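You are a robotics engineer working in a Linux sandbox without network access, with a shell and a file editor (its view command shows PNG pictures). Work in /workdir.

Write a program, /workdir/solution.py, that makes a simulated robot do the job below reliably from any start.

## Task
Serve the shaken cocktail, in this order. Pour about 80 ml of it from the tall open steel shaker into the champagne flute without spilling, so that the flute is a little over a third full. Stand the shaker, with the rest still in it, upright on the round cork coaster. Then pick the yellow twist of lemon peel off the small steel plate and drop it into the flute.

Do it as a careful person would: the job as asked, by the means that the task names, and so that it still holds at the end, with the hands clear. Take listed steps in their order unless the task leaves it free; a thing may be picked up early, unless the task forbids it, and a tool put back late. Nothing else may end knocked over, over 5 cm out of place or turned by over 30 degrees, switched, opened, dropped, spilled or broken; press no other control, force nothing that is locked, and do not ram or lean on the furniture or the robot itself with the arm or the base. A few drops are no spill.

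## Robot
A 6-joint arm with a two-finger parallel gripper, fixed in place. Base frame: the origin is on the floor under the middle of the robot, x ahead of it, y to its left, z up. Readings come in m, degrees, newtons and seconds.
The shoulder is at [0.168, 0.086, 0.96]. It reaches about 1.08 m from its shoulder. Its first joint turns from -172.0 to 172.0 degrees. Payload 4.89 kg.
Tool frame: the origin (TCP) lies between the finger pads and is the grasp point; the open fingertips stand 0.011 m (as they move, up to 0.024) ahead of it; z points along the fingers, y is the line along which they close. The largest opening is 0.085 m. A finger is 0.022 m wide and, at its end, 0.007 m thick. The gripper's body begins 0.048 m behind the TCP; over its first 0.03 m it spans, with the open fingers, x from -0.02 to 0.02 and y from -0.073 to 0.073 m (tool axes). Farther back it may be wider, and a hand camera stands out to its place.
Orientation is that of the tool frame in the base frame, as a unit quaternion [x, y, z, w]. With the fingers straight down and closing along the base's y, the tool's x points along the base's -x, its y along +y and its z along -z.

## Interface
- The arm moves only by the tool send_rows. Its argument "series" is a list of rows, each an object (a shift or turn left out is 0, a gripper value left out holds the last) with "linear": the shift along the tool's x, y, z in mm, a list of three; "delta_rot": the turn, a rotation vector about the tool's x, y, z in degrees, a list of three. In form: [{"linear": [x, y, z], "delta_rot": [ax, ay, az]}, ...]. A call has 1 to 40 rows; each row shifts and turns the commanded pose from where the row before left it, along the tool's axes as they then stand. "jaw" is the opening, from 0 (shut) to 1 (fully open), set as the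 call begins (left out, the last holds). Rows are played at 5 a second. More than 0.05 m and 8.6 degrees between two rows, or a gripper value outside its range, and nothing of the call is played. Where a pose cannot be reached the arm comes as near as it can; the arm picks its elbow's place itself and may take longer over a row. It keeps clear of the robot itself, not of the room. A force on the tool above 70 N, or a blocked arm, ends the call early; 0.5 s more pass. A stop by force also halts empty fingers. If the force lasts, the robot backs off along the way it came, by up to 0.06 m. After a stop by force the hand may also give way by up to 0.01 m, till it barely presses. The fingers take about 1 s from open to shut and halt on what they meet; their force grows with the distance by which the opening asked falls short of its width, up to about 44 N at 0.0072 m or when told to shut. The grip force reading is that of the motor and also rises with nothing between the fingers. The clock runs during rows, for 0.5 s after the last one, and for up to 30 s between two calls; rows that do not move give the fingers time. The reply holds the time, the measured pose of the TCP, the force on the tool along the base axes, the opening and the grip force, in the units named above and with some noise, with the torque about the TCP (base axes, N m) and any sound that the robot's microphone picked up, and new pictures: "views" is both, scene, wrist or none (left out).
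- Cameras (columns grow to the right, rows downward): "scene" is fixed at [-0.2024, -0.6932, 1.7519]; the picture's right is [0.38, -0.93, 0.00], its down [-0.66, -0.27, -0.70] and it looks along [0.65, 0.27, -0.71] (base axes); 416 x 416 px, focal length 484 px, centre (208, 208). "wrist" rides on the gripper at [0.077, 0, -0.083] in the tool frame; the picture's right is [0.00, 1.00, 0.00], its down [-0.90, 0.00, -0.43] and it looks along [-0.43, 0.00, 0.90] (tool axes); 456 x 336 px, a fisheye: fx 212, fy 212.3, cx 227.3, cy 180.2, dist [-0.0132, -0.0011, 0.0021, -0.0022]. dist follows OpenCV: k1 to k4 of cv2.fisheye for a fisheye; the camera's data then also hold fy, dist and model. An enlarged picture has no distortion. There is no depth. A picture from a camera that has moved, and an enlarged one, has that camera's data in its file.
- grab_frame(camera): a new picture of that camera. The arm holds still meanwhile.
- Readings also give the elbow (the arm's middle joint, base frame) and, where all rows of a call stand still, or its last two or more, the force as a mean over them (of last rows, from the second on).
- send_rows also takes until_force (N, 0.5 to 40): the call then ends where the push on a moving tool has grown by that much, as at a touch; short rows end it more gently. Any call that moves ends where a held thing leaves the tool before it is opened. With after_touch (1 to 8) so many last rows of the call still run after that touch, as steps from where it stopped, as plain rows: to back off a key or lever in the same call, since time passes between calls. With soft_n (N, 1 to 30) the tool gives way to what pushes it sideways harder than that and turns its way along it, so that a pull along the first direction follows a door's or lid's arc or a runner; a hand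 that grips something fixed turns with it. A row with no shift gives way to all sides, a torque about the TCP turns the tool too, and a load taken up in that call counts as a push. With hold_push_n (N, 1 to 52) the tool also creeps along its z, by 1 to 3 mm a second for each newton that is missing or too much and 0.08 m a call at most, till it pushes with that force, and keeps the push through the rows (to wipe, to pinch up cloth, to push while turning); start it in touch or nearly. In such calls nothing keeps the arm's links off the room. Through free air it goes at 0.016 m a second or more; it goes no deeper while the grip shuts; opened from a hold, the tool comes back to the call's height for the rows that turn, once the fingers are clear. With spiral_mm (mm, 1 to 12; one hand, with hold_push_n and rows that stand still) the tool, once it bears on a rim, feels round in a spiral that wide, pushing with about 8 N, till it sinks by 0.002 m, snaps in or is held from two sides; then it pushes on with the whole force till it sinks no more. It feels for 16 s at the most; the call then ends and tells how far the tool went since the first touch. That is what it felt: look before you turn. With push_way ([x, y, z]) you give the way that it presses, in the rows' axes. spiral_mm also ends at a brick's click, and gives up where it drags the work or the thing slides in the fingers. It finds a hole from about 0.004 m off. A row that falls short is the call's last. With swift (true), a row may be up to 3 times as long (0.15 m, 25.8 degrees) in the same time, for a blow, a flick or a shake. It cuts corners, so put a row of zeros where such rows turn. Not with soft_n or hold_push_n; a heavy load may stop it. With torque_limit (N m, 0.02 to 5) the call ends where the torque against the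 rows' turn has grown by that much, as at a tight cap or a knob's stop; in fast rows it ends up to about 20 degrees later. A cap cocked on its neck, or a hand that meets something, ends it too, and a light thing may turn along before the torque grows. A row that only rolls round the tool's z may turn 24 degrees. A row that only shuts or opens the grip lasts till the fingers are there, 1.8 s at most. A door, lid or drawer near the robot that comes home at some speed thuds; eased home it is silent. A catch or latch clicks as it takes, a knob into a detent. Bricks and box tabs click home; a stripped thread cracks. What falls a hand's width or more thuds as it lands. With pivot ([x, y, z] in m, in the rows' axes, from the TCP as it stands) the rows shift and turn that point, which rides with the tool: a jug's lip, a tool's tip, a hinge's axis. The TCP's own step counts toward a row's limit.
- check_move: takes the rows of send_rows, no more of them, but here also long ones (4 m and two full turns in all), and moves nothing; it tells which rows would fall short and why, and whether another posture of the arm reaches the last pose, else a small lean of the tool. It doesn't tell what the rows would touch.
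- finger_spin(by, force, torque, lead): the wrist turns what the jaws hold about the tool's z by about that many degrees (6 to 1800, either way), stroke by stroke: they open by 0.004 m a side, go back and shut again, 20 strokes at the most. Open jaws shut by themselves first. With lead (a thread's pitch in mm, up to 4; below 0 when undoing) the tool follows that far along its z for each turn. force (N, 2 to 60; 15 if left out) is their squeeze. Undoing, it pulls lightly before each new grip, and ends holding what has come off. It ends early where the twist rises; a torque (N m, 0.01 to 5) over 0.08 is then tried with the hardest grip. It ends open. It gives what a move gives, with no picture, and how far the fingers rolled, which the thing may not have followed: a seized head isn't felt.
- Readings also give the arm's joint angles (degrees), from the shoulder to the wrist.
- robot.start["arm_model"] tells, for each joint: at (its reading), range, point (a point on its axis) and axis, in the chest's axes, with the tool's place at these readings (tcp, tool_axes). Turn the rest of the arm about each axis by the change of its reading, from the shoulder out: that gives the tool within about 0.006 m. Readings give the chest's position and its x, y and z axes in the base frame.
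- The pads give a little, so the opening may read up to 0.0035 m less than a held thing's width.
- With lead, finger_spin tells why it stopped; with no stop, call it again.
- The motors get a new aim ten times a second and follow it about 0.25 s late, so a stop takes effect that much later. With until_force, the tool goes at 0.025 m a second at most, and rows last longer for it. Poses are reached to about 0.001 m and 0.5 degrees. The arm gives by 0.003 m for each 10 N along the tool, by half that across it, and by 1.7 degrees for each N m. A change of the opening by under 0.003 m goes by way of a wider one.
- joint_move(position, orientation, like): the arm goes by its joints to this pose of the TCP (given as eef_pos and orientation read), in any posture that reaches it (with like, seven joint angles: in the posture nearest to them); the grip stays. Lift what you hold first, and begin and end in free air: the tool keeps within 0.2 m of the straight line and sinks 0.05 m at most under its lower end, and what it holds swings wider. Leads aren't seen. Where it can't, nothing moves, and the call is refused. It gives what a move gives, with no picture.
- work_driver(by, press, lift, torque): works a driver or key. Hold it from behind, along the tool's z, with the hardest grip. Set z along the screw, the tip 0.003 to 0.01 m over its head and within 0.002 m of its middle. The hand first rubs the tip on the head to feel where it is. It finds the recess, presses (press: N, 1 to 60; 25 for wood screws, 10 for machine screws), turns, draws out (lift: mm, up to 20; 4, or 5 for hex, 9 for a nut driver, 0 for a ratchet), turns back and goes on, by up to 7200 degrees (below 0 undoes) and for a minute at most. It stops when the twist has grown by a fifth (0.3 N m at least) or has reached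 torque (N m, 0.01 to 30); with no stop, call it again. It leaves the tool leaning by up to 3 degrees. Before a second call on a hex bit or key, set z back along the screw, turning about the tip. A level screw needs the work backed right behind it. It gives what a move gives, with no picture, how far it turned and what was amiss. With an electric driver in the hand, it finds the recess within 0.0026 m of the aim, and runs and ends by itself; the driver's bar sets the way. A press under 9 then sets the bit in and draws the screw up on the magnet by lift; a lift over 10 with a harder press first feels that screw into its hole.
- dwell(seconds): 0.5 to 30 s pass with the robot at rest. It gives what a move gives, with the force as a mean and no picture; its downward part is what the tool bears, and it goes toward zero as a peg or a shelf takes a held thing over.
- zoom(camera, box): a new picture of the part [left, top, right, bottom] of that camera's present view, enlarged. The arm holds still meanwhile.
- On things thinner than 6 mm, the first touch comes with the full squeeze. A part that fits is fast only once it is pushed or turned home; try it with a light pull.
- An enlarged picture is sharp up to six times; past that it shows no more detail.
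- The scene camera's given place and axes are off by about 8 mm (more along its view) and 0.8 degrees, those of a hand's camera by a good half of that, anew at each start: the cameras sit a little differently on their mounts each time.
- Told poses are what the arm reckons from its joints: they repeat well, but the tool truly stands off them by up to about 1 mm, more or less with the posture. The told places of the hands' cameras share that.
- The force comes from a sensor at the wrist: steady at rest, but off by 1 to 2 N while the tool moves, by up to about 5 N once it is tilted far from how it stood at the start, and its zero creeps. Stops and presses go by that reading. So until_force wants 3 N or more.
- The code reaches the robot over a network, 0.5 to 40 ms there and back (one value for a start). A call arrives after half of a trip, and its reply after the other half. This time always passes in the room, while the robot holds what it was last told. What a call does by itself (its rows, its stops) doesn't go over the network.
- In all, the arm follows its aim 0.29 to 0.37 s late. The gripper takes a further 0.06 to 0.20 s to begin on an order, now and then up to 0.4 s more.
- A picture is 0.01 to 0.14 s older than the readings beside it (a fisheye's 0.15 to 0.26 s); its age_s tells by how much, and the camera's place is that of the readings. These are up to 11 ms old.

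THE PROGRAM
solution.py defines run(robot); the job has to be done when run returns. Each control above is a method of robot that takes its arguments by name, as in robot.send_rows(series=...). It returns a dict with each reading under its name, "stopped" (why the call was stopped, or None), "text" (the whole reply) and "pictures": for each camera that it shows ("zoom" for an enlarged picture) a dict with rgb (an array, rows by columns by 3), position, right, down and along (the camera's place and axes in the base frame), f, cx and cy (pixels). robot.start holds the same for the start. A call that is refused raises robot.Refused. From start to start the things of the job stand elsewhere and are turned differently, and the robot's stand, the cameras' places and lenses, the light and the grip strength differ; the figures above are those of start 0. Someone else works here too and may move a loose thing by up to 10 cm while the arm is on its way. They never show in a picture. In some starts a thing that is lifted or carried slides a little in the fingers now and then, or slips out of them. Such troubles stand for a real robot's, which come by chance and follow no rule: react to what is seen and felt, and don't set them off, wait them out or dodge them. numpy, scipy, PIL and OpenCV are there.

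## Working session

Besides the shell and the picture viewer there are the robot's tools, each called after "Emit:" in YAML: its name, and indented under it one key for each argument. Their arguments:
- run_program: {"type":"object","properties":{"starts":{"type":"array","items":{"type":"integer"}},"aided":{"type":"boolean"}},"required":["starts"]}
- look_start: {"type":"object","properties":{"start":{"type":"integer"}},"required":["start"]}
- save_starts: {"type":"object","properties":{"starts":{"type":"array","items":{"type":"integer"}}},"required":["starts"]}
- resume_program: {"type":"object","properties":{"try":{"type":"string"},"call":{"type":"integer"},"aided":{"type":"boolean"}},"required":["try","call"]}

Start 0 reads:
clock: 0.0
eef_pos: [0.3551, -0.1569, 1.3095]
orientation: [0.0, 1.0, 0.0, 0.0]
wrist_force: [0.0, 0.0, 0.0]
torque: [0.0, 0.0, 0.0]
opening: 0.0853
grip_force: 0.0
joint angles: [-51.7, -18.8, 0.0, 79.9, 61.1, 90.0, -51.6]
elbow: [-0.019, 0.112, 1.3618]
chest position: [0.0001, 0.0001, 0.9599]
chest axes: [[1.0, 0.0, 0.0], [0.0, 1.0, 0.0], [0.0, 0.0, 1.0]]
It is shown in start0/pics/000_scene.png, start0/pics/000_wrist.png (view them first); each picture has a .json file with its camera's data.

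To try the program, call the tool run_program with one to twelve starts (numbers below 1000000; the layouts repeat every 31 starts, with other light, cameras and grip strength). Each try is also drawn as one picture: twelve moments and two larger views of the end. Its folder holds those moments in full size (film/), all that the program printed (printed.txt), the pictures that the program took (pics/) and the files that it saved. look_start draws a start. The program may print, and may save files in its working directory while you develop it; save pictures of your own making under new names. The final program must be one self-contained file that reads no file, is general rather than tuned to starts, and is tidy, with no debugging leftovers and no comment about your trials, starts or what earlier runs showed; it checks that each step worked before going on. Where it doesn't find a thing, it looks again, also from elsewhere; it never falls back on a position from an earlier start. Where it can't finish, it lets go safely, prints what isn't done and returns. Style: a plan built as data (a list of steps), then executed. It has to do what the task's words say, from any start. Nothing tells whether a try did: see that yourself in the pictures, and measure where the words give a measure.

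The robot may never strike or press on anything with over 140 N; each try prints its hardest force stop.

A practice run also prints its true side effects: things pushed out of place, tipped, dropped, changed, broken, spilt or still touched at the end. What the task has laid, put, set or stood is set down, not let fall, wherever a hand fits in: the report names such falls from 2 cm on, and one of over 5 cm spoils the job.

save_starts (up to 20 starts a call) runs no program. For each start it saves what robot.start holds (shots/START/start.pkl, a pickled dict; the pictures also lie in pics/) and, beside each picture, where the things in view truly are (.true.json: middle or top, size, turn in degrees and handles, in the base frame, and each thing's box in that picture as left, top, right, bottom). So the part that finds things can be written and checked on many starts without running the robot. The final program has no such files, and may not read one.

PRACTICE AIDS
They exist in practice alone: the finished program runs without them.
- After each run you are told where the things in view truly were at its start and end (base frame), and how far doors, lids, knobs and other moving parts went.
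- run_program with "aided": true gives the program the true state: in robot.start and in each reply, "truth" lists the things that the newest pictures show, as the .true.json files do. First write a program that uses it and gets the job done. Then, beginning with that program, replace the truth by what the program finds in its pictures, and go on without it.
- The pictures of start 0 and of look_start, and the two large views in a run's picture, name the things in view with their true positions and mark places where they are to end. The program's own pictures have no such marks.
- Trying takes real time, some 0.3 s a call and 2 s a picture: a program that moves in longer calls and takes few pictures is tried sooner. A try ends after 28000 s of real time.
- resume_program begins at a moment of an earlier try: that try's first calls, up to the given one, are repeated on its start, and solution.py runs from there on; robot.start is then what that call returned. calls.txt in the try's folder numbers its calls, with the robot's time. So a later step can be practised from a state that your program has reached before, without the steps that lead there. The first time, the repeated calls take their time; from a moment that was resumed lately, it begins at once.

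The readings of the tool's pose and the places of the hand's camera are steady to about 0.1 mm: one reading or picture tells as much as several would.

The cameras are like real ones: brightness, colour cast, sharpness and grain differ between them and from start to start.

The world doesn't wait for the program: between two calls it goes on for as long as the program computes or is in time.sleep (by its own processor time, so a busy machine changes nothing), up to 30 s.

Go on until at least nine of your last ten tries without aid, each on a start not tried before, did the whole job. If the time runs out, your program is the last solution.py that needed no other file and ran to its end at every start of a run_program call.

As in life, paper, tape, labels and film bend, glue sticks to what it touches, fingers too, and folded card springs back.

```bash
cd /workdir; ls -laR . | head -50; cat start0/pics/*.json; nproc; free -g; python3 -c "import numpy, scipy, cv2, PIL; print(numpy.__version__, scipy.__version__, cv2.__version__, PIL.__version__)"
```

```text
.:
total 16
drwxr-xr-x  4 agent agent 4096 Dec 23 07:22 .
drwxr-xr-x 22 root  root  4096 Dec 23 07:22 ..
drwxr-xr-x  2 agent agent 4096 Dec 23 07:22 pics
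drwxr-xr-x  3 agent agent 4096 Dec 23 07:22 start0

./pics:
total 8
drwxr-xr-x 2 agent agent 4096 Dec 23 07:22 .
drwxr-xr-x 4 agent agent 4096 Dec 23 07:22 ..

./start0:
total 12
drwxr-xr-x 3 agent agent 4096 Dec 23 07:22 .
drwxr-xr-x 4 agent agent 4096 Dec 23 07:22 ..
drwxr-xr-x 2 agent agent 4096 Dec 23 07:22 pics

./start0/pics:
total 516
drwxr-xr-x 2 agent agent   4096 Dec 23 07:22 .
drwxr-xr-x 3 agent agent   4096 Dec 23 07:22 ..
-rw-r--r-- 1 agent agent    198 Jan  1  1970 000_scene.json
-rw-r--r-- 1 agent agent 293801 Jan  1  1970 000_scene.png
-rw-r--r-- 1 agent agent    271 Jan  1  1970 000_wrist.json
-rw-r--r-- 1 agent agent 214650 Jan  1  1970 000_wrist.png
{"position": [-0.2024, -0.6932, 1.7519], "right": [0.3786, -0.9255, 0.0], "down": [-0.6595, -0.2698, -0.7016], "along": [0.6493, 0.2656, -0.7126], "f": 484.3, "cx": 208.0, "cy": 208.0, "age_s": 0.1}{"position": [0.2777, -0.1567, 1.3925], "right": [0.0007, 1.0, 0.0001], "down": [0.9028, -0.0006, 0.43], "along": [0.43, -0.0003, -0.9028], "f": 212.0, "cx": 227.3, "cy": 180.2, "fy": 212.3, "dist": [-0.0132, -0.0011, 0.0021, -0.0022], "model": "fisheye", "age_s": 0.235}2
               total        used        free      shared  buff/cache   available
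Mem:               3           0           3           0           0           3
Swap:              0           0           0
2.3.5 1.16.1 4.12.0 12.3.0
```

View /workdir/start0/pics/000_scene.png

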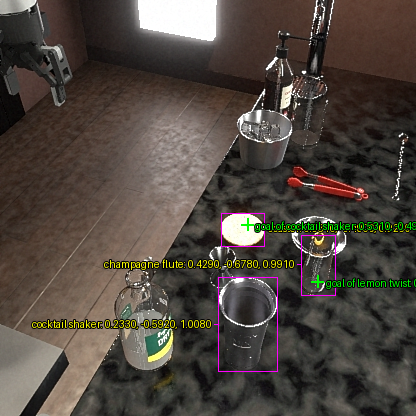

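View /workdir/start0/pics/000_wrist.png

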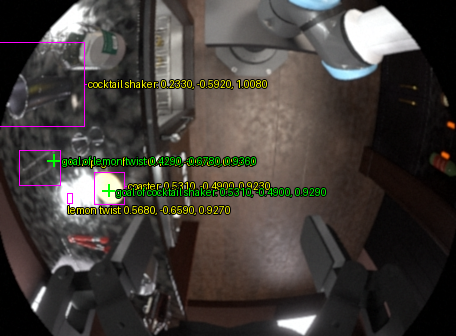

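Emit:
save_starts:
  starts: [0,1,2,3,4,5,6,7,8,9,10,11,12,13,14,15,16,17,18,19]

```text
shots/0: start.pkl, pics/000_scene.true.json, pics/000_wrist.true.json
shots/1: start.pkl, pics/000_scene.true.json, pics/000_wrist.true.json
shots/2: start.pkl, pics/000_scene.true.json, pics/000_wrist.true.json
shots/3: start.pkl, pics/000_scene.true.json, pics/000_wrist.true.json
shots/4: start.pkl, pics/000_scene.true.json, pics/000_wrist.true.json
shots/5: start.pkl, pics/000_scene.true.json, pics/000_wrist.true.json
shots/6: start.pkl, pics/000_scene.true.json, pics/000_wrist.true.json
shots/7: start.pkl, pics/000_scene.true.json, pics/000_wrist.true.json
shots/8: start.pkl, pics/000_scene.true.json, pics/000_wrist.true.json
shots/9: start.pkl, pics/000_scene.true.json, pics/000_wrist.true.json
shots/10: start.pkl, pics/000_scene.true.json, pics/000_wrist.true.json
shots/11: start.pkl, pics/000_scene.true.json, pics/000_wrist.true.json
shots/12: start.pkl, pics/000_scene.true.json, pics/000_wrist.true.json
shots/13: start.pkl, pics/000_scene.true.json, pics/000_wrist.true.json
shots/14: start.pkl, pics/000_scene.true.json, pics/000_wrist.true.json
shots/15: start.pkl, pics/000_scene.true.json, pics/000_wrist.true.json
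shots/16: start.pkl, pics/000_scene.true.json, pics/000_wrist.true.json
shots/17: start.pkl, pics/000_scene.true.json, pics/000_wrist.true.json
shots/18: start.pkl, pics/000_scene.true.json, pics/000_wrist.true.json
shots/19: start.pkl, pics/000_scene.true.json, pics/000_wrist.true.json
```

Emit:
look_start:
  start: 1

```text
clock: 0.0
eef_pos: [0.3653, -0.1305, 1.322]
orientation: [-0.001, 1.0, 0.0, -0.001]
wrist_force: [0.0, 0.0, 0.0]
torque: [0.0, 0.0, 0.0]
opening: 0.0853
grip_force: 0.0
joint angles: [-46.9, -18.2, 0.0, 77.5, 59.2, 90.1, -47.0]
elbow: [-0.026, 0.102, 1.364]
chest position: [0.0, -0.0001, 0.9601]
chest axes: [[1.0, 0.0, 0.0], [0.0, 1.0, 0.0], [0.0, 0.0, 1.0]]
pictures: runs/002_start1/pics/000_scene.png, runs/002_start1/pics/000_wrist.png
```

```bash
cd /workdir; ls . shots/0 shots/0/pics runs runs/*; cat shots/0/pics/000_scene.true.json; echo; cat shots/0/pics/000_wrist.true.json; python3 -c "
import pickle
d=pickle.load(open('shots/0/start.pkl','rb'))
for k,v in d.items():
    if k=='pictures':
        for c,p in v.items(): print(c,{a:(b.shape if a=='rgb' else b) for a,b in p.items()})
    else: print(k,v)
"
```

```text
.:
pics
runs
shots
start0

runs:
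002_start1

runs/002_start1:
pics

shots/0:
pics
start.pkl

shots/0/pics:
000_scene.json
000_scene.png
000_scene.true.json
000_wrist.json
000_wrist.png
000_wrist.true.json
{"time_s": 0.0, "things": [{"name": "cocktail shaker", "centre": [0.233, -0.592, 1.008], "size": [0.094, 0.094, 0.176], "yaw": -106.0, "tilt": 0, "foot_top_z": [0.92, 1.096], "box": [218, 277, 277, 371]}, {"name": "champagne flute", "centre": [0.429, -0.678, 0.991], "size": [0.054, 0.054, 0.143], "yaw": -103.0, "tilt": 0, "foot_top_z": [0.92, 1.063], "box": [301, 235, 335, 295]}, {"name": "coaster", "centre": [0.531, -0.49, 0.923], "size": [0.1, 0.1, 0.006], "yaw": 66.0, "tilt": 0, "foot_top_z": [0.92, 0.926], "box": [221, 213, 264, 246]}, {"name": "lemon twist", "centre": [0.568, -0.659, 0.927], "size": [0.035, 0.026, 0.009], "yaw": 0.0, "tilt": 2, "foot_top_z": [0.922, 0.932]}]}
{"time_s": 0.0, "things": [{"name": "cocktail shaker", "centre": [0.233, -0.592, 1.008], "size": [0.094, 0.094, 0.176], "yaw": -106.0, "tilt": 0, "foot_top_z": [0.92, 1.096], "box": [-1, 42, 84, 126]}, {"name": "champagne flute", "centre": [0.429, -0.678, 0.991], "size": [0.054, 0.054, 0.143], "yaw": -103.0, "tilt": 0, "foot_top_z": [0.92, 1.063], "box": [19, 150, 60, 185]}, {"name": "coaster", "centre": [0.531, -0.49, 0.923], "size": [0.1, 0.1, 0.006], "yaw": 66.0, "tilt": 0, "foot_top_z": [0.92, 0.926], "box": [94, 172, 124, 204]}, {"name": "lemon twist", "centre": [0.568, -0.659, 0.927], "size": [0.035, 0.026, 0.009], "yaw": 0.0, "tilt": 2, "foot_top_z": [0.922, 0.932], "box": [67, 193, 72, 203]}]}stopped None
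text clock: 0.0
eef_pos: [0.3551, -0.1569, 1.3095]
orientation: [0.0, 1.0, 0.0, 0.0]
wrist_force: [0.0, 0.0, 0.0]
torque: [0.0, 0.0, 0.0]
opening: 0.0853
grip_force: 0.0
joint angles: [-51.7, -18.8, 0.0, 79.9, 61.1, 90.0, -51.6]
elbow: [-0.019, 0.112, 1.3618]
chest position: [0.0001, 0.0001, 0.9599]
chest axes: [[1.0, 0.0, 0.0], [0.0, 1.0, 0.0], [0.0, 0.0, 1.0]]
clock 0.0
eef_pos [0.3551, -0.1569, 1.3095]
orientation [0.0, 1.0, 0.0, 0.0]
wrist_force [0.0, 0.0, 0.0]
torque [0.0, 0.0, 0.0]
opening 0.0853
grip_force 0.0
joint angles [-51.7, -18.8, 0.0, 79.9, 61.1, 90.0, -51.6]
elbow [-0.019, 0.112, 1.3618]
chest position [0.0001, 0.0001, 0.9599]
chest axes [[1.0, 0.0, 0.0], [0.0, 1.0, 0.0], [0.0, 0.0, 1.0]]
scene {'position': array([-0.2024, -0.6932,  1.7519]), 'right': array([ 0.3786, -0.9255,  0.    ]), 'down': array([-0.6595, -0.2698, -0.7016]), 'along': array([ 0.6493,  0.2656, -0.7126]), 'f': 484.3, 'cx': 208.0, 'cy': 208.0, 'age_s': 0.1, 'rgb': (416, 416, 3)}
wrist {'position': array([ 0.2777, -0.1567,  1.3925]), 'right': array([7.e-04, 1.e+00, 1.e-04]), 'down': array([ 9.028e-01, -6.000e-04,  4.300e-01]), 'along': array([ 4.300e-01, -3.000e-04, -9.028e-01]), 'f': 212.0, 'cx': 227.3, 'cy': 180.2, 'fy': 212.3, 'dist': array([-0.0132, -0.0011,  0.0021, -0.0022]), 'model': 'fisheye', 'age_s': 0.235, 'rgb': (336, 456, 3)}
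arm_model {'at': [-51.66, -18.81, 0.0, 79.95, 61.12, 90.0, -51.65], 'range': [[-170.0, 170.0], [-95.0, 112.0], [0.0, 0.0], [2.0, 164.0], [-66.0, 273.0], [-170.0, 170.0], [-175.0, 175.0]], 'point': [[0.06, 0.0, 0.0], [0.1682, 0.0856, 0.0], [0.1682, 0.0856, 0.0], [-0.0195, 0.1118, 0.4023], [0.1935, -0.1575, 0.5915], [0.2931, -0.0787, 0.5915], [0.3551, -0.1571, 0.4915]], 'axis': [[0.0, 0.0, 1.0], [0.7844, 0.6203, 0.0], [0.0, 0.0, 0.0], [0.7844, 0.6203, 0.0], [-0.7844, -0.6203, 0.0], [-0.6203, 0.7844, 0.0004], [-0.0002, 0.0004, -1.0]], 'slides': [False, False, False, False, False, False, False], 'tcp': [0.3551, -0.1571, 0.3494], 'tool_axes': [[-1.0, 0.0003, 0.0002], [0.0003, 1.0, 0.0004], [-0.0002, 0.0004, -1.0]]}
```

View /workdir/runs/002_start1/pics/000_scene.png

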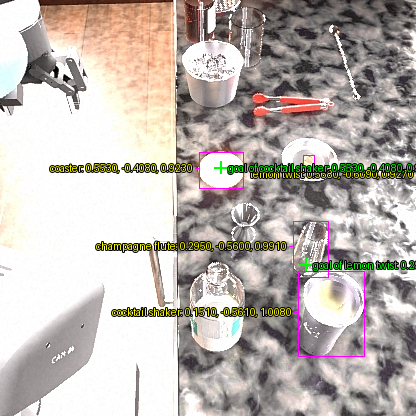

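Emit:
save_starts:
  starts: [20,21,22,23,24,25,26,27,28,29,30]

```text
shots/20: start.pkl, pics/000_scene.true.json, pics/000_wrist.true.json
shots/21: start.pkl, pics/000_scene.true.json, pics/000_wrist.true.json
shots/22: start.pkl, pics/000_scene.true.json, pics/000_wrist.true.json
shots/23: start.pkl, pics/000_scene.true.json, pics/000_wrist.true.json
shots/24: start.pkl, pics/000_scene.true.json, pics/000_wrist.true.json
shots/25: start.pkl, pics/000_scene.true.json, pics/000_wrist.true.json
shots/26: start.pkl, pics/000_scene.true.json, pics/000_wrist.true.json
shots/27: start.pkl, pics/000_scene.true.json, pics/000_wrist.true.json
shots/28: start.pkl, pics/000_scene.true.json, pics/000_wrist.true.json
shots/29: start.pkl, pics/000_scene.true.json, pics/000_wrist.true.json
shots/30: start.pkl, pics/000_scene.true.json, pics/000_wrist.true.json
```

```bash
cd /workdir; mkdir -p dev v; cat > dev/sheet.py <<'E'
import pickle, json, numpy as np, cv2
for cam in ['scene','wrist']:
  for k,rng in enumerate([range(0,12),range(12,24),range(24,31)]):
    ims=[]
    for s in rng:
        d=pickle.load(open(f'shots/{s}/start.pkl','rb'))
        im=d['pictures'][cam]['rgb'][:,:,::-1].copy()
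        cv2.putText(im,str(s),(5,25),0,0.8,(0,255,0),2)
        ims.append(im)
    while len(ims)%4: ims.append(ims[0]*0)
    cv2.imwrite(f'v/{cam}{k}.png',np.vstack([np.hstack(ims[i:i+4]) for i in range(0,len(ims),4)]))
for s in range(31):
    d=pickle.load(open(f'shots/{s}/start.pkl','rb'))
    T={}
    for cam in ['scene','wrist']:
        for t in json.load(open(f'shots/{s}/pics/000_{cam}.true.json'))['things']: T[t['name']]=t
    print(s,d['eef_pos'],np.round(d['pictures']['scene']['position'],2),round(d['pictures']['scene']['f']),d['arm_model']['point'][0],d['chest position'][2])
    print('    ',' | '.join(f"{n.split()[-1]} {t['centre']} {t['size']} {t['yaw'] if 'twist' in n else ''}" for n,t in T.items()))
E
python3 dev/sheet.py
```

```text
0 [0.3551, -0.1569, 1.3095] [-0.2  -0.69  1.75] 484 [0.06, 0.0, 0.0] 0.9599
     shaker [0.233, -0.592, 1.008] [0.094, 0.094, 0.176]  | flute [0.429, -0.678, 0.991] [0.054, 0.054, 0.143]  | coaster [0.531, -0.49, 0.923] [0.1, 0.1, 0.006]  | twist [0.568, -0.659, 0.927] [0.035, 0.026, 0.009] 0.0
1 [0.3653, -0.1305, 1.322] [-0.2  -0.35  1.87] 534 [0.06, 0.0, 0.0] 0.9601
     shaker [0.151, -0.561, 1.008] [0.094, 0.094, 0.176]  | flute [0.295, -0.56, 0.991] [0.054, 0.054, 0.143]  | coaster [0.553, -0.408, 0.923] [0.1, 0.1, 0.006]  | twist [0.568, -0.609, 0.927] [0.035, 0.026, 0.009] 0.0
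2 [0.4301, -0.1997, 1.2746] [-0.01 -1.    1.66] 459 [0.06, 0.0, 0.0] 0.96
     shaker [0.241, -0.465, 1.008] [0.094, 0.094, 0.176]  | flute [0.265, -0.59, 0.991] [0.054, 0.054, 0.143]  | coaster [0.428, -0.464, 0.923] [0.1, 0.1, 0.006]  | twist [0.518, -0.659, 0.927] [0.035, 0.026, 0.009] 0.0 | jigger [0.331, -0.495, 0.958] [0.052, 0.051, 0.076] 
3 [0.1769, -0.5297, 1.2739] [ 0.05 -0.93  1.8 ] 480 [0.06, 0.0, 0.0] 0.96
     shaker [0.212, -0.594, 1.008] [0.094, 0.094, 0.176]  | flute [0.207, -0.756, 0.991] [0.054, 0.054, 0.143]  | coaster [0.497, -0.447, 0.923] [0.1, 0.1, 0.006]  | twist [0.518, -0.659, 0.927] [0.035, 0.026, 0.009] 0.0 | bottle [0.124, -0.428, 1.036] [0.091, 0.091, 0.232]  | jigger [0.331, -0.495, 0.958] [0.052, 0.051, 0.076]  | cap [-0.11, -0.428, 0.988] [0.049, 0.048, 0.026]  | lid [-0.11, -0.428, 0.958] [0.091, 0.089, 0.076] 
4 [0.2757, -0.2727, 1.3381] [ 0.91 -0.54  1.75] 420 [0.06, 0.0, 0.0] 0.96
     shaker [0.388, -0.45, 1.008] [0.094, 0.094, 0.176]  | flute [0.257, -0.693, 0.991] [0.054, 0.054, 0.143]  | coaster [0.54, -0.543, 0.923] [0.1, 0.1, 0.006]  | twist [0.518, -0.709, 0.927] [0.035, 0.026, 0.009] 0.0 | bottle [0.124, -0.478, 1.036] [0.091, 0.091, 0.232] 
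5 [0.385, -0.0526, 1.2983] [-0.01 -0.89  1.76] 450 [0.06, 0.0, 0.0] 0.9601
     shaker [0.196, -0.61, 1.008] [0.094, 0.094, 0.176]  | flute [0.442, -0.349, 0.991] [0.054, 0.054, 0.143]  | coaster [0.554, -0.384, 0.923] [0.1, 0.1, 0.006]  | twist [0.568, -0.609, 0.927] [0.035, 0.026, 0.009] 0.0
6 [0.4098, -0.239, 1.2735] [ 0.14 -0.98  1.82] 458 [0.06, 0.0, 0.0] 0.96
     shaker [0.073, -0.545, 1.008] [0.094, 0.094, 0.176]  | flute [0.318, -0.652, 0.991] [0.054, 0.054, 0.143]  | coaster [0.409, -0.412, 0.923] [0.1, 0.1, 0.006]  | twist [0.468, -0.659, 0.927] [0.035, 0.026, 0.009] 0.0 | cube [0.666, -0.474, 1.007] [0.024, 0.024, 0.024]  | jigger [0.281, -0.495, 0.958] [0.052, 0.051, 0.076] 
7 [0.3817, 0.0711, 1.3317] [ 0.3  -0.64  1.76] 447 [0.06, 0.0, 0.0] 0.96
     shaker [0.557, -0.334, 1.008] [0.094, 0.094, 0.176]  | flute [0.44, -0.267, 0.991] [0.054, 0.054, 0.143]  | coaster [0.612, -0.049, 0.923] [0.1, 0.1, 0.006]  | twist [0.761, -0.1, 0.927] [0.035, 0.026, 0.009] 45.0 | jigger [0.513, -0.116, 0.958] [0.052, 0.051, 0.076]  | bottle [0.319, -0.215, 1.036] [0.091, 0.091, 0.232] 
8 [0.0126, -0.5596, 1.2741] [-0.   -0.95  1.76] 514 [0.06, 0.0, 0.0] 0.9599
     shaker [0.1, -0.586, 1.008] [0.094, 0.094, 0.176]  | flute [0.361, -0.529, 0.991] [0.054, 0.054, 0.143]  | coaster [0.503, -0.408, 0.923] [0.1, 0.1, 0.006]  | twist [0.518, -0.609, 0.927] [0.035, 0.026, 0.009] 0.0 | bottle [0.124, -0.378, 1.036] [0.091, 0.091, 0.232]  | bottle [-0.159, -0.572, 0.985] [0.062, 0.062, 0.118]  | cap [-0.11, -0.378, 0.988] [0.049, 0.048, 0.026]  | cube [-0.278, -0.488, 0.966] [0.023, 0.024, 0.024]  | lid [-0.11, -0.378, 0.958] [0.091, 0.089, 0.076]  | bottle [-0.252, -0.608, 0.985] [0.062, 0.062, 0.118]  | tray [-0.212, -0.548, 0.963] [0.307, 0.307, 0.087]  | cup [-0.262, -0.5, 0.964]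 [0.086, 0.086, 0.075] 
9 [0.4329, -0.1928, 1.2746] [-0.21 -0.79  1.78] 427 [0.06, 0.0, 0.0] 0.9601
     shaker [0.075, -0.581, 1.008] [0.094, 0.094, 0.176]  | flute [0.419, -0.365, 0.991] [0.054, 0.054, 0.143]  | coaster [0.549, -0.467, 0.923] [0.1, 0.1, 0.006]  | twist [0.518, -0.609, 0.927] [0.035, 0.026, 0.009] 0.0 | jigger [0.331, -0.445, 0.958] [0.052, 0.051, 0.076]  | cube [0.757, -0.352, 1.007] [0.024, 0.023, 0.024] 
10 [0.1292, -0.5456, 1.3247] [ 0.37 -0.95  1.83] 512 [0.06, 0.0, 0.0] 0.9599
     shaker [0.242, -0.55, 1.008] [0.094, 0.094, 0.176]  | flute [0.289, -0.659, 0.991] [0.054, 0.054, 0.143]  | coaster [0.582, -0.444, 0.923] [0.1, 0.1, 0.006]  | twist [0.568, -0.659, 0.927] [0.035, 0.026, 0.009] 0.0 | bottle [0.174, -0.428, 1.036] [0.091, 0.091, 0.232]  | cap [-0.06, -0.428, 0.988] [0.049, 0.048, 0.026]  | lid [-0.06, -0.428, 0.958] [0.091, 0.089, 0.076]  | bottle [-0.109, -0.622, 0.985] [0.062, 0.062, 0.118]  | jigger [0.381, -0.495, 0.958] [0.052, 0.051, 0.076] 
11 [0.3842, 0.0566, 1.3381] [ 0.83 -0.69  1.73] 460 [0.06, 0.0, 0.0] 0.9601
     shaker [0.677, -0.303, 1.008] [0.094, 0.094, 0.176]  | flute [0.584, -0.395, 0.991] [0.054, 0.054, 0.143]  | coaster [0.619, -0.035, 0.923] [0.1, 0.1, 0.006]  | twist [0.832, -0.171, 0.927] [0.035, 0.026, 0.009] 45.0
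12 [0.2878, -0.2604, 1.3205] [-0.03 -1.02  1.73] 452 [0.06, 0.0, 0.0] 0.9601
     shaker [0.075, -0.68, 1.008] [0.094, 0.094, 0.176]  | flute [0.188, -0.555, 0.991] [0.054, 0.054, 0.143]  | coaster [0.423, -0.412, 0.923] [0.1, 0.1, 0.006]  | twist [0.468, -0.659, 0.927] [0.035, 0.026, 0.009] 0.0 | bottle [0.074, -0.428, 1.036] [0.091, 0.091, 0.232]  | jigger [0.281, -0.495, 0.958] [0.052, 0.051, 0.076] 
13 [0.2294, -0.3127, 1.3067] [-0.12 -0.84  1.83] 452 [0.06, 0.0, 0.0] 0.9599
     shaker [0.053, -0.606, 1.008] [0.094, 0.094, 0.176]  | flute [0.222, -0.738, 0.991] [0.054, 0.054, 0.143]  | coaster [0.435, -0.405, 0.923] [0.1, 0.1, 0.006]  | twist [0.468, -0.659, 0.927] [0.035, 0.026, 0.009] 0.0 | bottle [0.074, -0.428, 1.036] [0.091, 0.091, 0.232]  | jigger [0.281, -0.495, 0.958] [0.052, 0.051, 0.076] 
14 [0.359, -0.1461, 1.3079] [ 0.69 -0.91  1.77] 427 [0.06, 0.0, 0.0] 0.96
     shaker [0.381, -0.682, 1.008] [0.094, 0.094, 0.176]  | flute [0.233, -0.702, 0.991] [0.054, 0.054, 0.143]  | coaster [0.491, -0.511, 0.923] [0.1, 0.1, 0.006]  | twist [0.518, -0.709, 0.927] [0.035, 0.026, 0.009] 0.0
15 [0.0434, -0.5591, 1.3099] [ 0.57 -0.09  1.78] 463 [0.06, 0.0, 0.0] 0.96
     shaker [0.199, -0.525, 1.008] [0.094, 0.094, 0.176]  | flute [0.23, -0.659, 0.991] [0.054, 0.054, 0.143]  | coaster [0.488, -0.563, 0.923] [0.1, 0.1, 0.006]  | twist [0.468, -0.709, 0.927] [0.035, 0.026, 0.009] 0.0 | bottle [0.074, -0.478, 1.036] [0.091, 0.091, 0.232]  | cap [-0.16, -0.478, 0.988] [0.049, 0.048, 0.026]  | lid [-0.16, -0.478, 0.958] [0.091, 0.089, 0.076]  | jigger [0.281, -0.545, 0.958] [0.052, 0.051, 0.076]  | bottle [-0.209, -0.672, 0.985] [0.062, 0.062, 0.118] 
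16 [0.2134, -0.4154, 1.3294] [ 0.94 -0.49  1.74] 491 [0.06, 0.0, 0.0] 0.96
     shaker [0.291, -0.496, 1.008] [0.094, 0.094, 0.176]  | flute [0.551, -0.49, 0.991] [0.054, 0.054, 0.143]  | coaster [0.453, -0.352, 0.923] [0.1, 0.1, 0.006]  | twist [0.568, -0.609, 0.927] [0.035, 0.026, 0.009] 0.0 | bottle [0.174, -0.378, 1.036] [0.091, 0.091, 0.232]  | jigger [0.381, -0.445, 0.958] [0.052, 0.051, 0.076]  | cap [-0.06, -0.378, 0.988] [0.049, 0.048, 0.026] 
17 [-0.0866, -0.6194, 1.3462] [ 0.96 -0.26  1.6 ] 433 [0.06, 0.0, 0.0] 0.9598
     shaker [0.226, -0.552, 1.008] [0.094, 0.094, 0.176]  | flute [0.362, -0.561, 0.991] [0.054, 0.054, 0.143]  | coaster [0.441, -0.427, 0.923] [0.1, 0.1, 0.006]  | twist [0.518, -0.609, 0.927] [0.035, 0.026, 0.009] 0.0 | cage [-0.409, -0.474, 1.205] [0.041, 0.041, 0.039]  | bottle [-0.159, -0.572, 0.985] [0.062, 0.062, 0.118]  | cube [-0.278, -0.488, 0.966] [0.023, 0.024, 0.024]  | bottle [-0.252, -0.608, 0.985] [0.062, 0.062, 0.118]  | cap [-0.11, -0.378, 0.988] [0.049, 0.048, 0.026]  | tray [-0.212, -0.548, 0.963] [0.307, 0.307, 0.087]  | cup [-0.262, -0.5, 0.964] [0.086, 0.086, 0.075] 
18 [0.368, -0.2991, 1.2961] [-0.1  -0.92  1.65] 531 [0.06, 0.0, 0.0] 0.96
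     shaker [0.402, -0.626, 1.008] [0.094, 0.094, 0.176]  | flute [0.27, -0.699, 0.991] [0.054, 0.054, 0.143]  | coaster [0.552, -0.397, 0.923] [0.1, 0.1, 0.006]  | twist [0.568, -0.659, 0.927] [0.035, 0.026, 0.009] 0.0 | bottle [0.174, -0.428, 1.036] [0.091, 0.091, 0.232]  | jigger [0.381, -0.495, 0.958] [0.052, 0.051, 0.076] 
19 [0.2652, -0.283, 1.3575] [-0.09 -1.01  1.55] 479 [0.06, 0.0, 0.0] 0.9599
     shaker [0.179, -0.53, 1.008] [0.094, 0.094, 0.176]  | flute [0.245, -0.647, 0.991] [0.054, 0.054, 0.143]  | coaster [0.491, -0.364, 0.923] [0.1, 0.1, 0.006]  | twist [0.468, -0.609, 0.927] [0.035, 0.026, 0.009] 0.0 | bottle [0.074, -0.378, 1.036] [0.091, 0.091, 0.232]  | jigger [0.281, -0.445, 0.958] [0.052, 0.051, 0.076] 
20 [0.1922, -0.337, 1.2746] [0.49 0.04 1.75] 432 [0.06, 0.0, 0.0] 0.9602
     shaker [0.222, -0.525, 1.008] [0.094, 0.094, 0.176]  | flute [0.36, -0.698, 0.991] [0.054, 0.054, 0.143]  | coaster [0.469, -0.394, 0.923] [0.1, 0.1, 0.006]  | twist [0.518, -0.609, 0.927] [0.035, 0.026, 0.009] 0.0 | bottle [0.124, -0.378, 1.036] [0.091, 0.091, 0.232]  | jigger [0.331, -0.445, 0.958] [0.052, 0.051, 0.076]  | cap [-0.11, -0.378, 0.988] [0.049, 0.048, 0.026]  | lid [-0.11, -0.378, 0.958] [0.091, 0.089, 0.076] 
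21 [0.4212, -0.2176, 1.2743] [-0.13 -0.79  1.79] 494 [0.06, 0.0, 0.0] 0.9598
     shaker [0.147, -0.612, 1.008] [0.094, 0.094, 0.176]  | flute [0.303, -0.627, 0.991] [0.054, 0.054, 0.143]  | coaster [0.467, -0.505, 0.923] [0.1, 0.1, 0.006]  | twist [0.468, -0.659, 0.927] [0.035, 0.026, 0.009] 0.0 | cube [0.666, -0.474, 1.007] [0.024, 0.024, 0.024]  | jigger [0.281, -0.495, 0.958] [0.052, 0.051, 0.076] 
22 [0.1797, -0.439, 1.274] [ 0.86 -0.17  1.66] 452 [0.06, 0.0, 0.0] 0.9599
     shaker [0.186, -0.679, 1.008] [0.094, 0.094, 0.176]  | flute [0.395, -0.665, 0.991] [0.054, 0.054, 0.143]  | coaster [0.448, -0.432, 0.923] [0.1, 0.1, 0.006]  | twist [0.518, -0.659, 0.927] [0.035, 0.026, 0.009] 0.0 | bottle [0.124, -0.428, 1.036] [0.091, 0.091, 0.232]  | jigger [0.331, -0.495, 0.958] [0.052, 0.051, 0.076]  | cap [-0.11, -0.428, 0.988] [0.049, 0.048, 0.026]  | lid [-0.11, -0.428, 0.958] [0.091, 0.089, 0.076] 
23 [0.2245, -0.4176, 1.3298] [ 0.28 -1.12  2.13] 572 [0.06, 0.0, 0.0] 0.96
     shaker [0.165, -0.527, 1.008] [0.094, 0.094, 0.176]  | flute [0.342, -0.586, 0.991] [0.054, 0.054, 0.143]  | coaster [0.538, -0.445, 0.923] [0.1, 0.1, 0.006]  | twist [0.568, -0.609, 0.927] [0.035, 0.026, 0.009] 0.0 | bottle [0.174, -0.378, 1.036] [0.091, 0.091, 0.232]  | jigger [0.381, -0.445, 0.958] [0.052, 0.051, 0.076]  | cap [-0.06, -0.378, 0.988] [0.049, 0.048, 0.026] 
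24 [0.1787, -0.4394, 1.2741] [-0.15 -0.75  1.76] 483 [0.06, 0.0, 0.0] 0.96
     shaker [0.176, -0.51, 1.008] [0.094, 0.094, 0.176]  | flute [0.365, -0.47, 0.991] [0.054, 0.054, 0.143]  | coaster [0.474, -0.355, 0.923] [0.1, 0.1, 0.006]  | twist [0.468, -0.609, 0.927] [0.035, 0.026, 0.009] 0.0 | bottle [0.074, -0.378, 1.036] [0.091, 0.091, 0.232]  | jigger [0.281, -0.445, 0.958] [0.052, 0.051, 0.076]  | cap [-0.16, -0.378, 0.988] [0.049, 0.048, 0.026] 
25 [0.3045, -0.2398, 1.3229] [-0.27 -0.3   1.83] 447 [0.06, 0.0, 0.0] 0.9599
     shaker [0.046, -0.587, 1.008] [0.094, 0.094, 0.176]  | flute [0.217, -0.741, 0.991] [0.054, 0.054, 0.143]  | coaster [0.4, -0.405, 0.923] [0.1, 0.1, 0.006]  | twist [0.468, -0.659, 0.927] [0.035, 0.026, 0.009] 0.0 | bottle [0.074, -0.428, 1.036] [0.091, 0.091, 0.232]  | jigger [0.281, -0.495, 0.958] [0.052, 0.051, 0.076] 
26 [0.2495, -0.2974, 1.2948] [ 0.09 -0.94  1.8 ] 415 [0.06, 0.0, 0.0] 0.96
     shaker [0.114, -0.574, 1.008] [0.094, 0.094, 0.176]  | flute [0.43, -0.461, 0.991] [0.054, 0.054, 0.143]  | coaster [0.547, -0.346, 0.923] [0.1, 0.1, 0.006]  | twist [0.518, -0.609, 0.927] [0.035, 0.026, 0.009] 0.0 | bottle [0.124, -0.378, 1.036] [0.091, 0.091, 0.232]  | jigger [0.331, -0.445, 0.958] [0.052, 0.051, 0.076] 
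27 [0.4036, -0.2124, 1.274] [-0.26 -0.64  1.82] 496 [0.06, 0.0, 0.0] 0.9599
     shaker [0.022, -0.526, 1.008] [0.094, 0.094, 0.176]  | flute [0.183, -0.552, 0.991] [0.054, 0.054, 0.143]  | coaster [0.476, -0.377, 0.923] [0.1, 0.1, 0.006]  | twist [0.468, -0.609, 0.927] [0.035, 0.026, 0.009] 0.0 | cube [0.71, -0.4, 1.007] [0.024, 0.024, 0.024]  | jigger [0.281, -0.445, 0.958] [0.052, 0.051, 0.076] 
28 [0.3549, -0.158, 1.3387] [ 0.25 -1.    1.82] 432 [0.06, 0.0, 0.0] 0.9599
     shaker [0.15, -0.697, 1.008] [0.094, 0.094, 0.176]  | flute [0.382, -0.416, 0.991] [0.054, 0.054, 0.143]  | coaster [0.542, -0.42, 0.923] [0.1, 0.1, 0.006]  | twist [0.518, -0.659, 0.927] [0.035, 0.026, 0.009] 0.0
29 [0.367, -0.1262, 1.327] [-0.11 -0.75  1.81] 458 [0.06, 0.0, 0.0] 0.9601
     shaker [0.221, -0.571, 1.008] [0.094, 0.094, 0.176]  | flute [0.345, -0.727, 0.991] [0.054, 0.054, 0.143]  | coaster [0.506, -0.465, 0.923] [0.1, 0.1, 0.006]  | twist [0.568, -0.659, 0.927] [0.035, 0.026, 0.009] 0.0
30 [0.2253, -0.3158, 1.274] [-0.24 -0.85  1.75] 449 [0.06, 0.0, 0.0] 0.96
     shaker [0.07, -0.619, 1.008] [0.094, 0.094, 0.176]  | flute [0.336, -0.725, 0.991] [0.054, 0.054, 0.143]  | coaster [0.437, -0.494, 0.923] [0.1, 0.1, 0.006]  | twist [0.468, -0.659, 0.927] [0.035, 0.026, 0.009] 0.0 | bottle [0.074, -0.428, 1.036] [0.091, 0.091, 0.232]  | jigger [0.281, -0.495, 0.958] [0.052, 0.051, 0.076] 
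```

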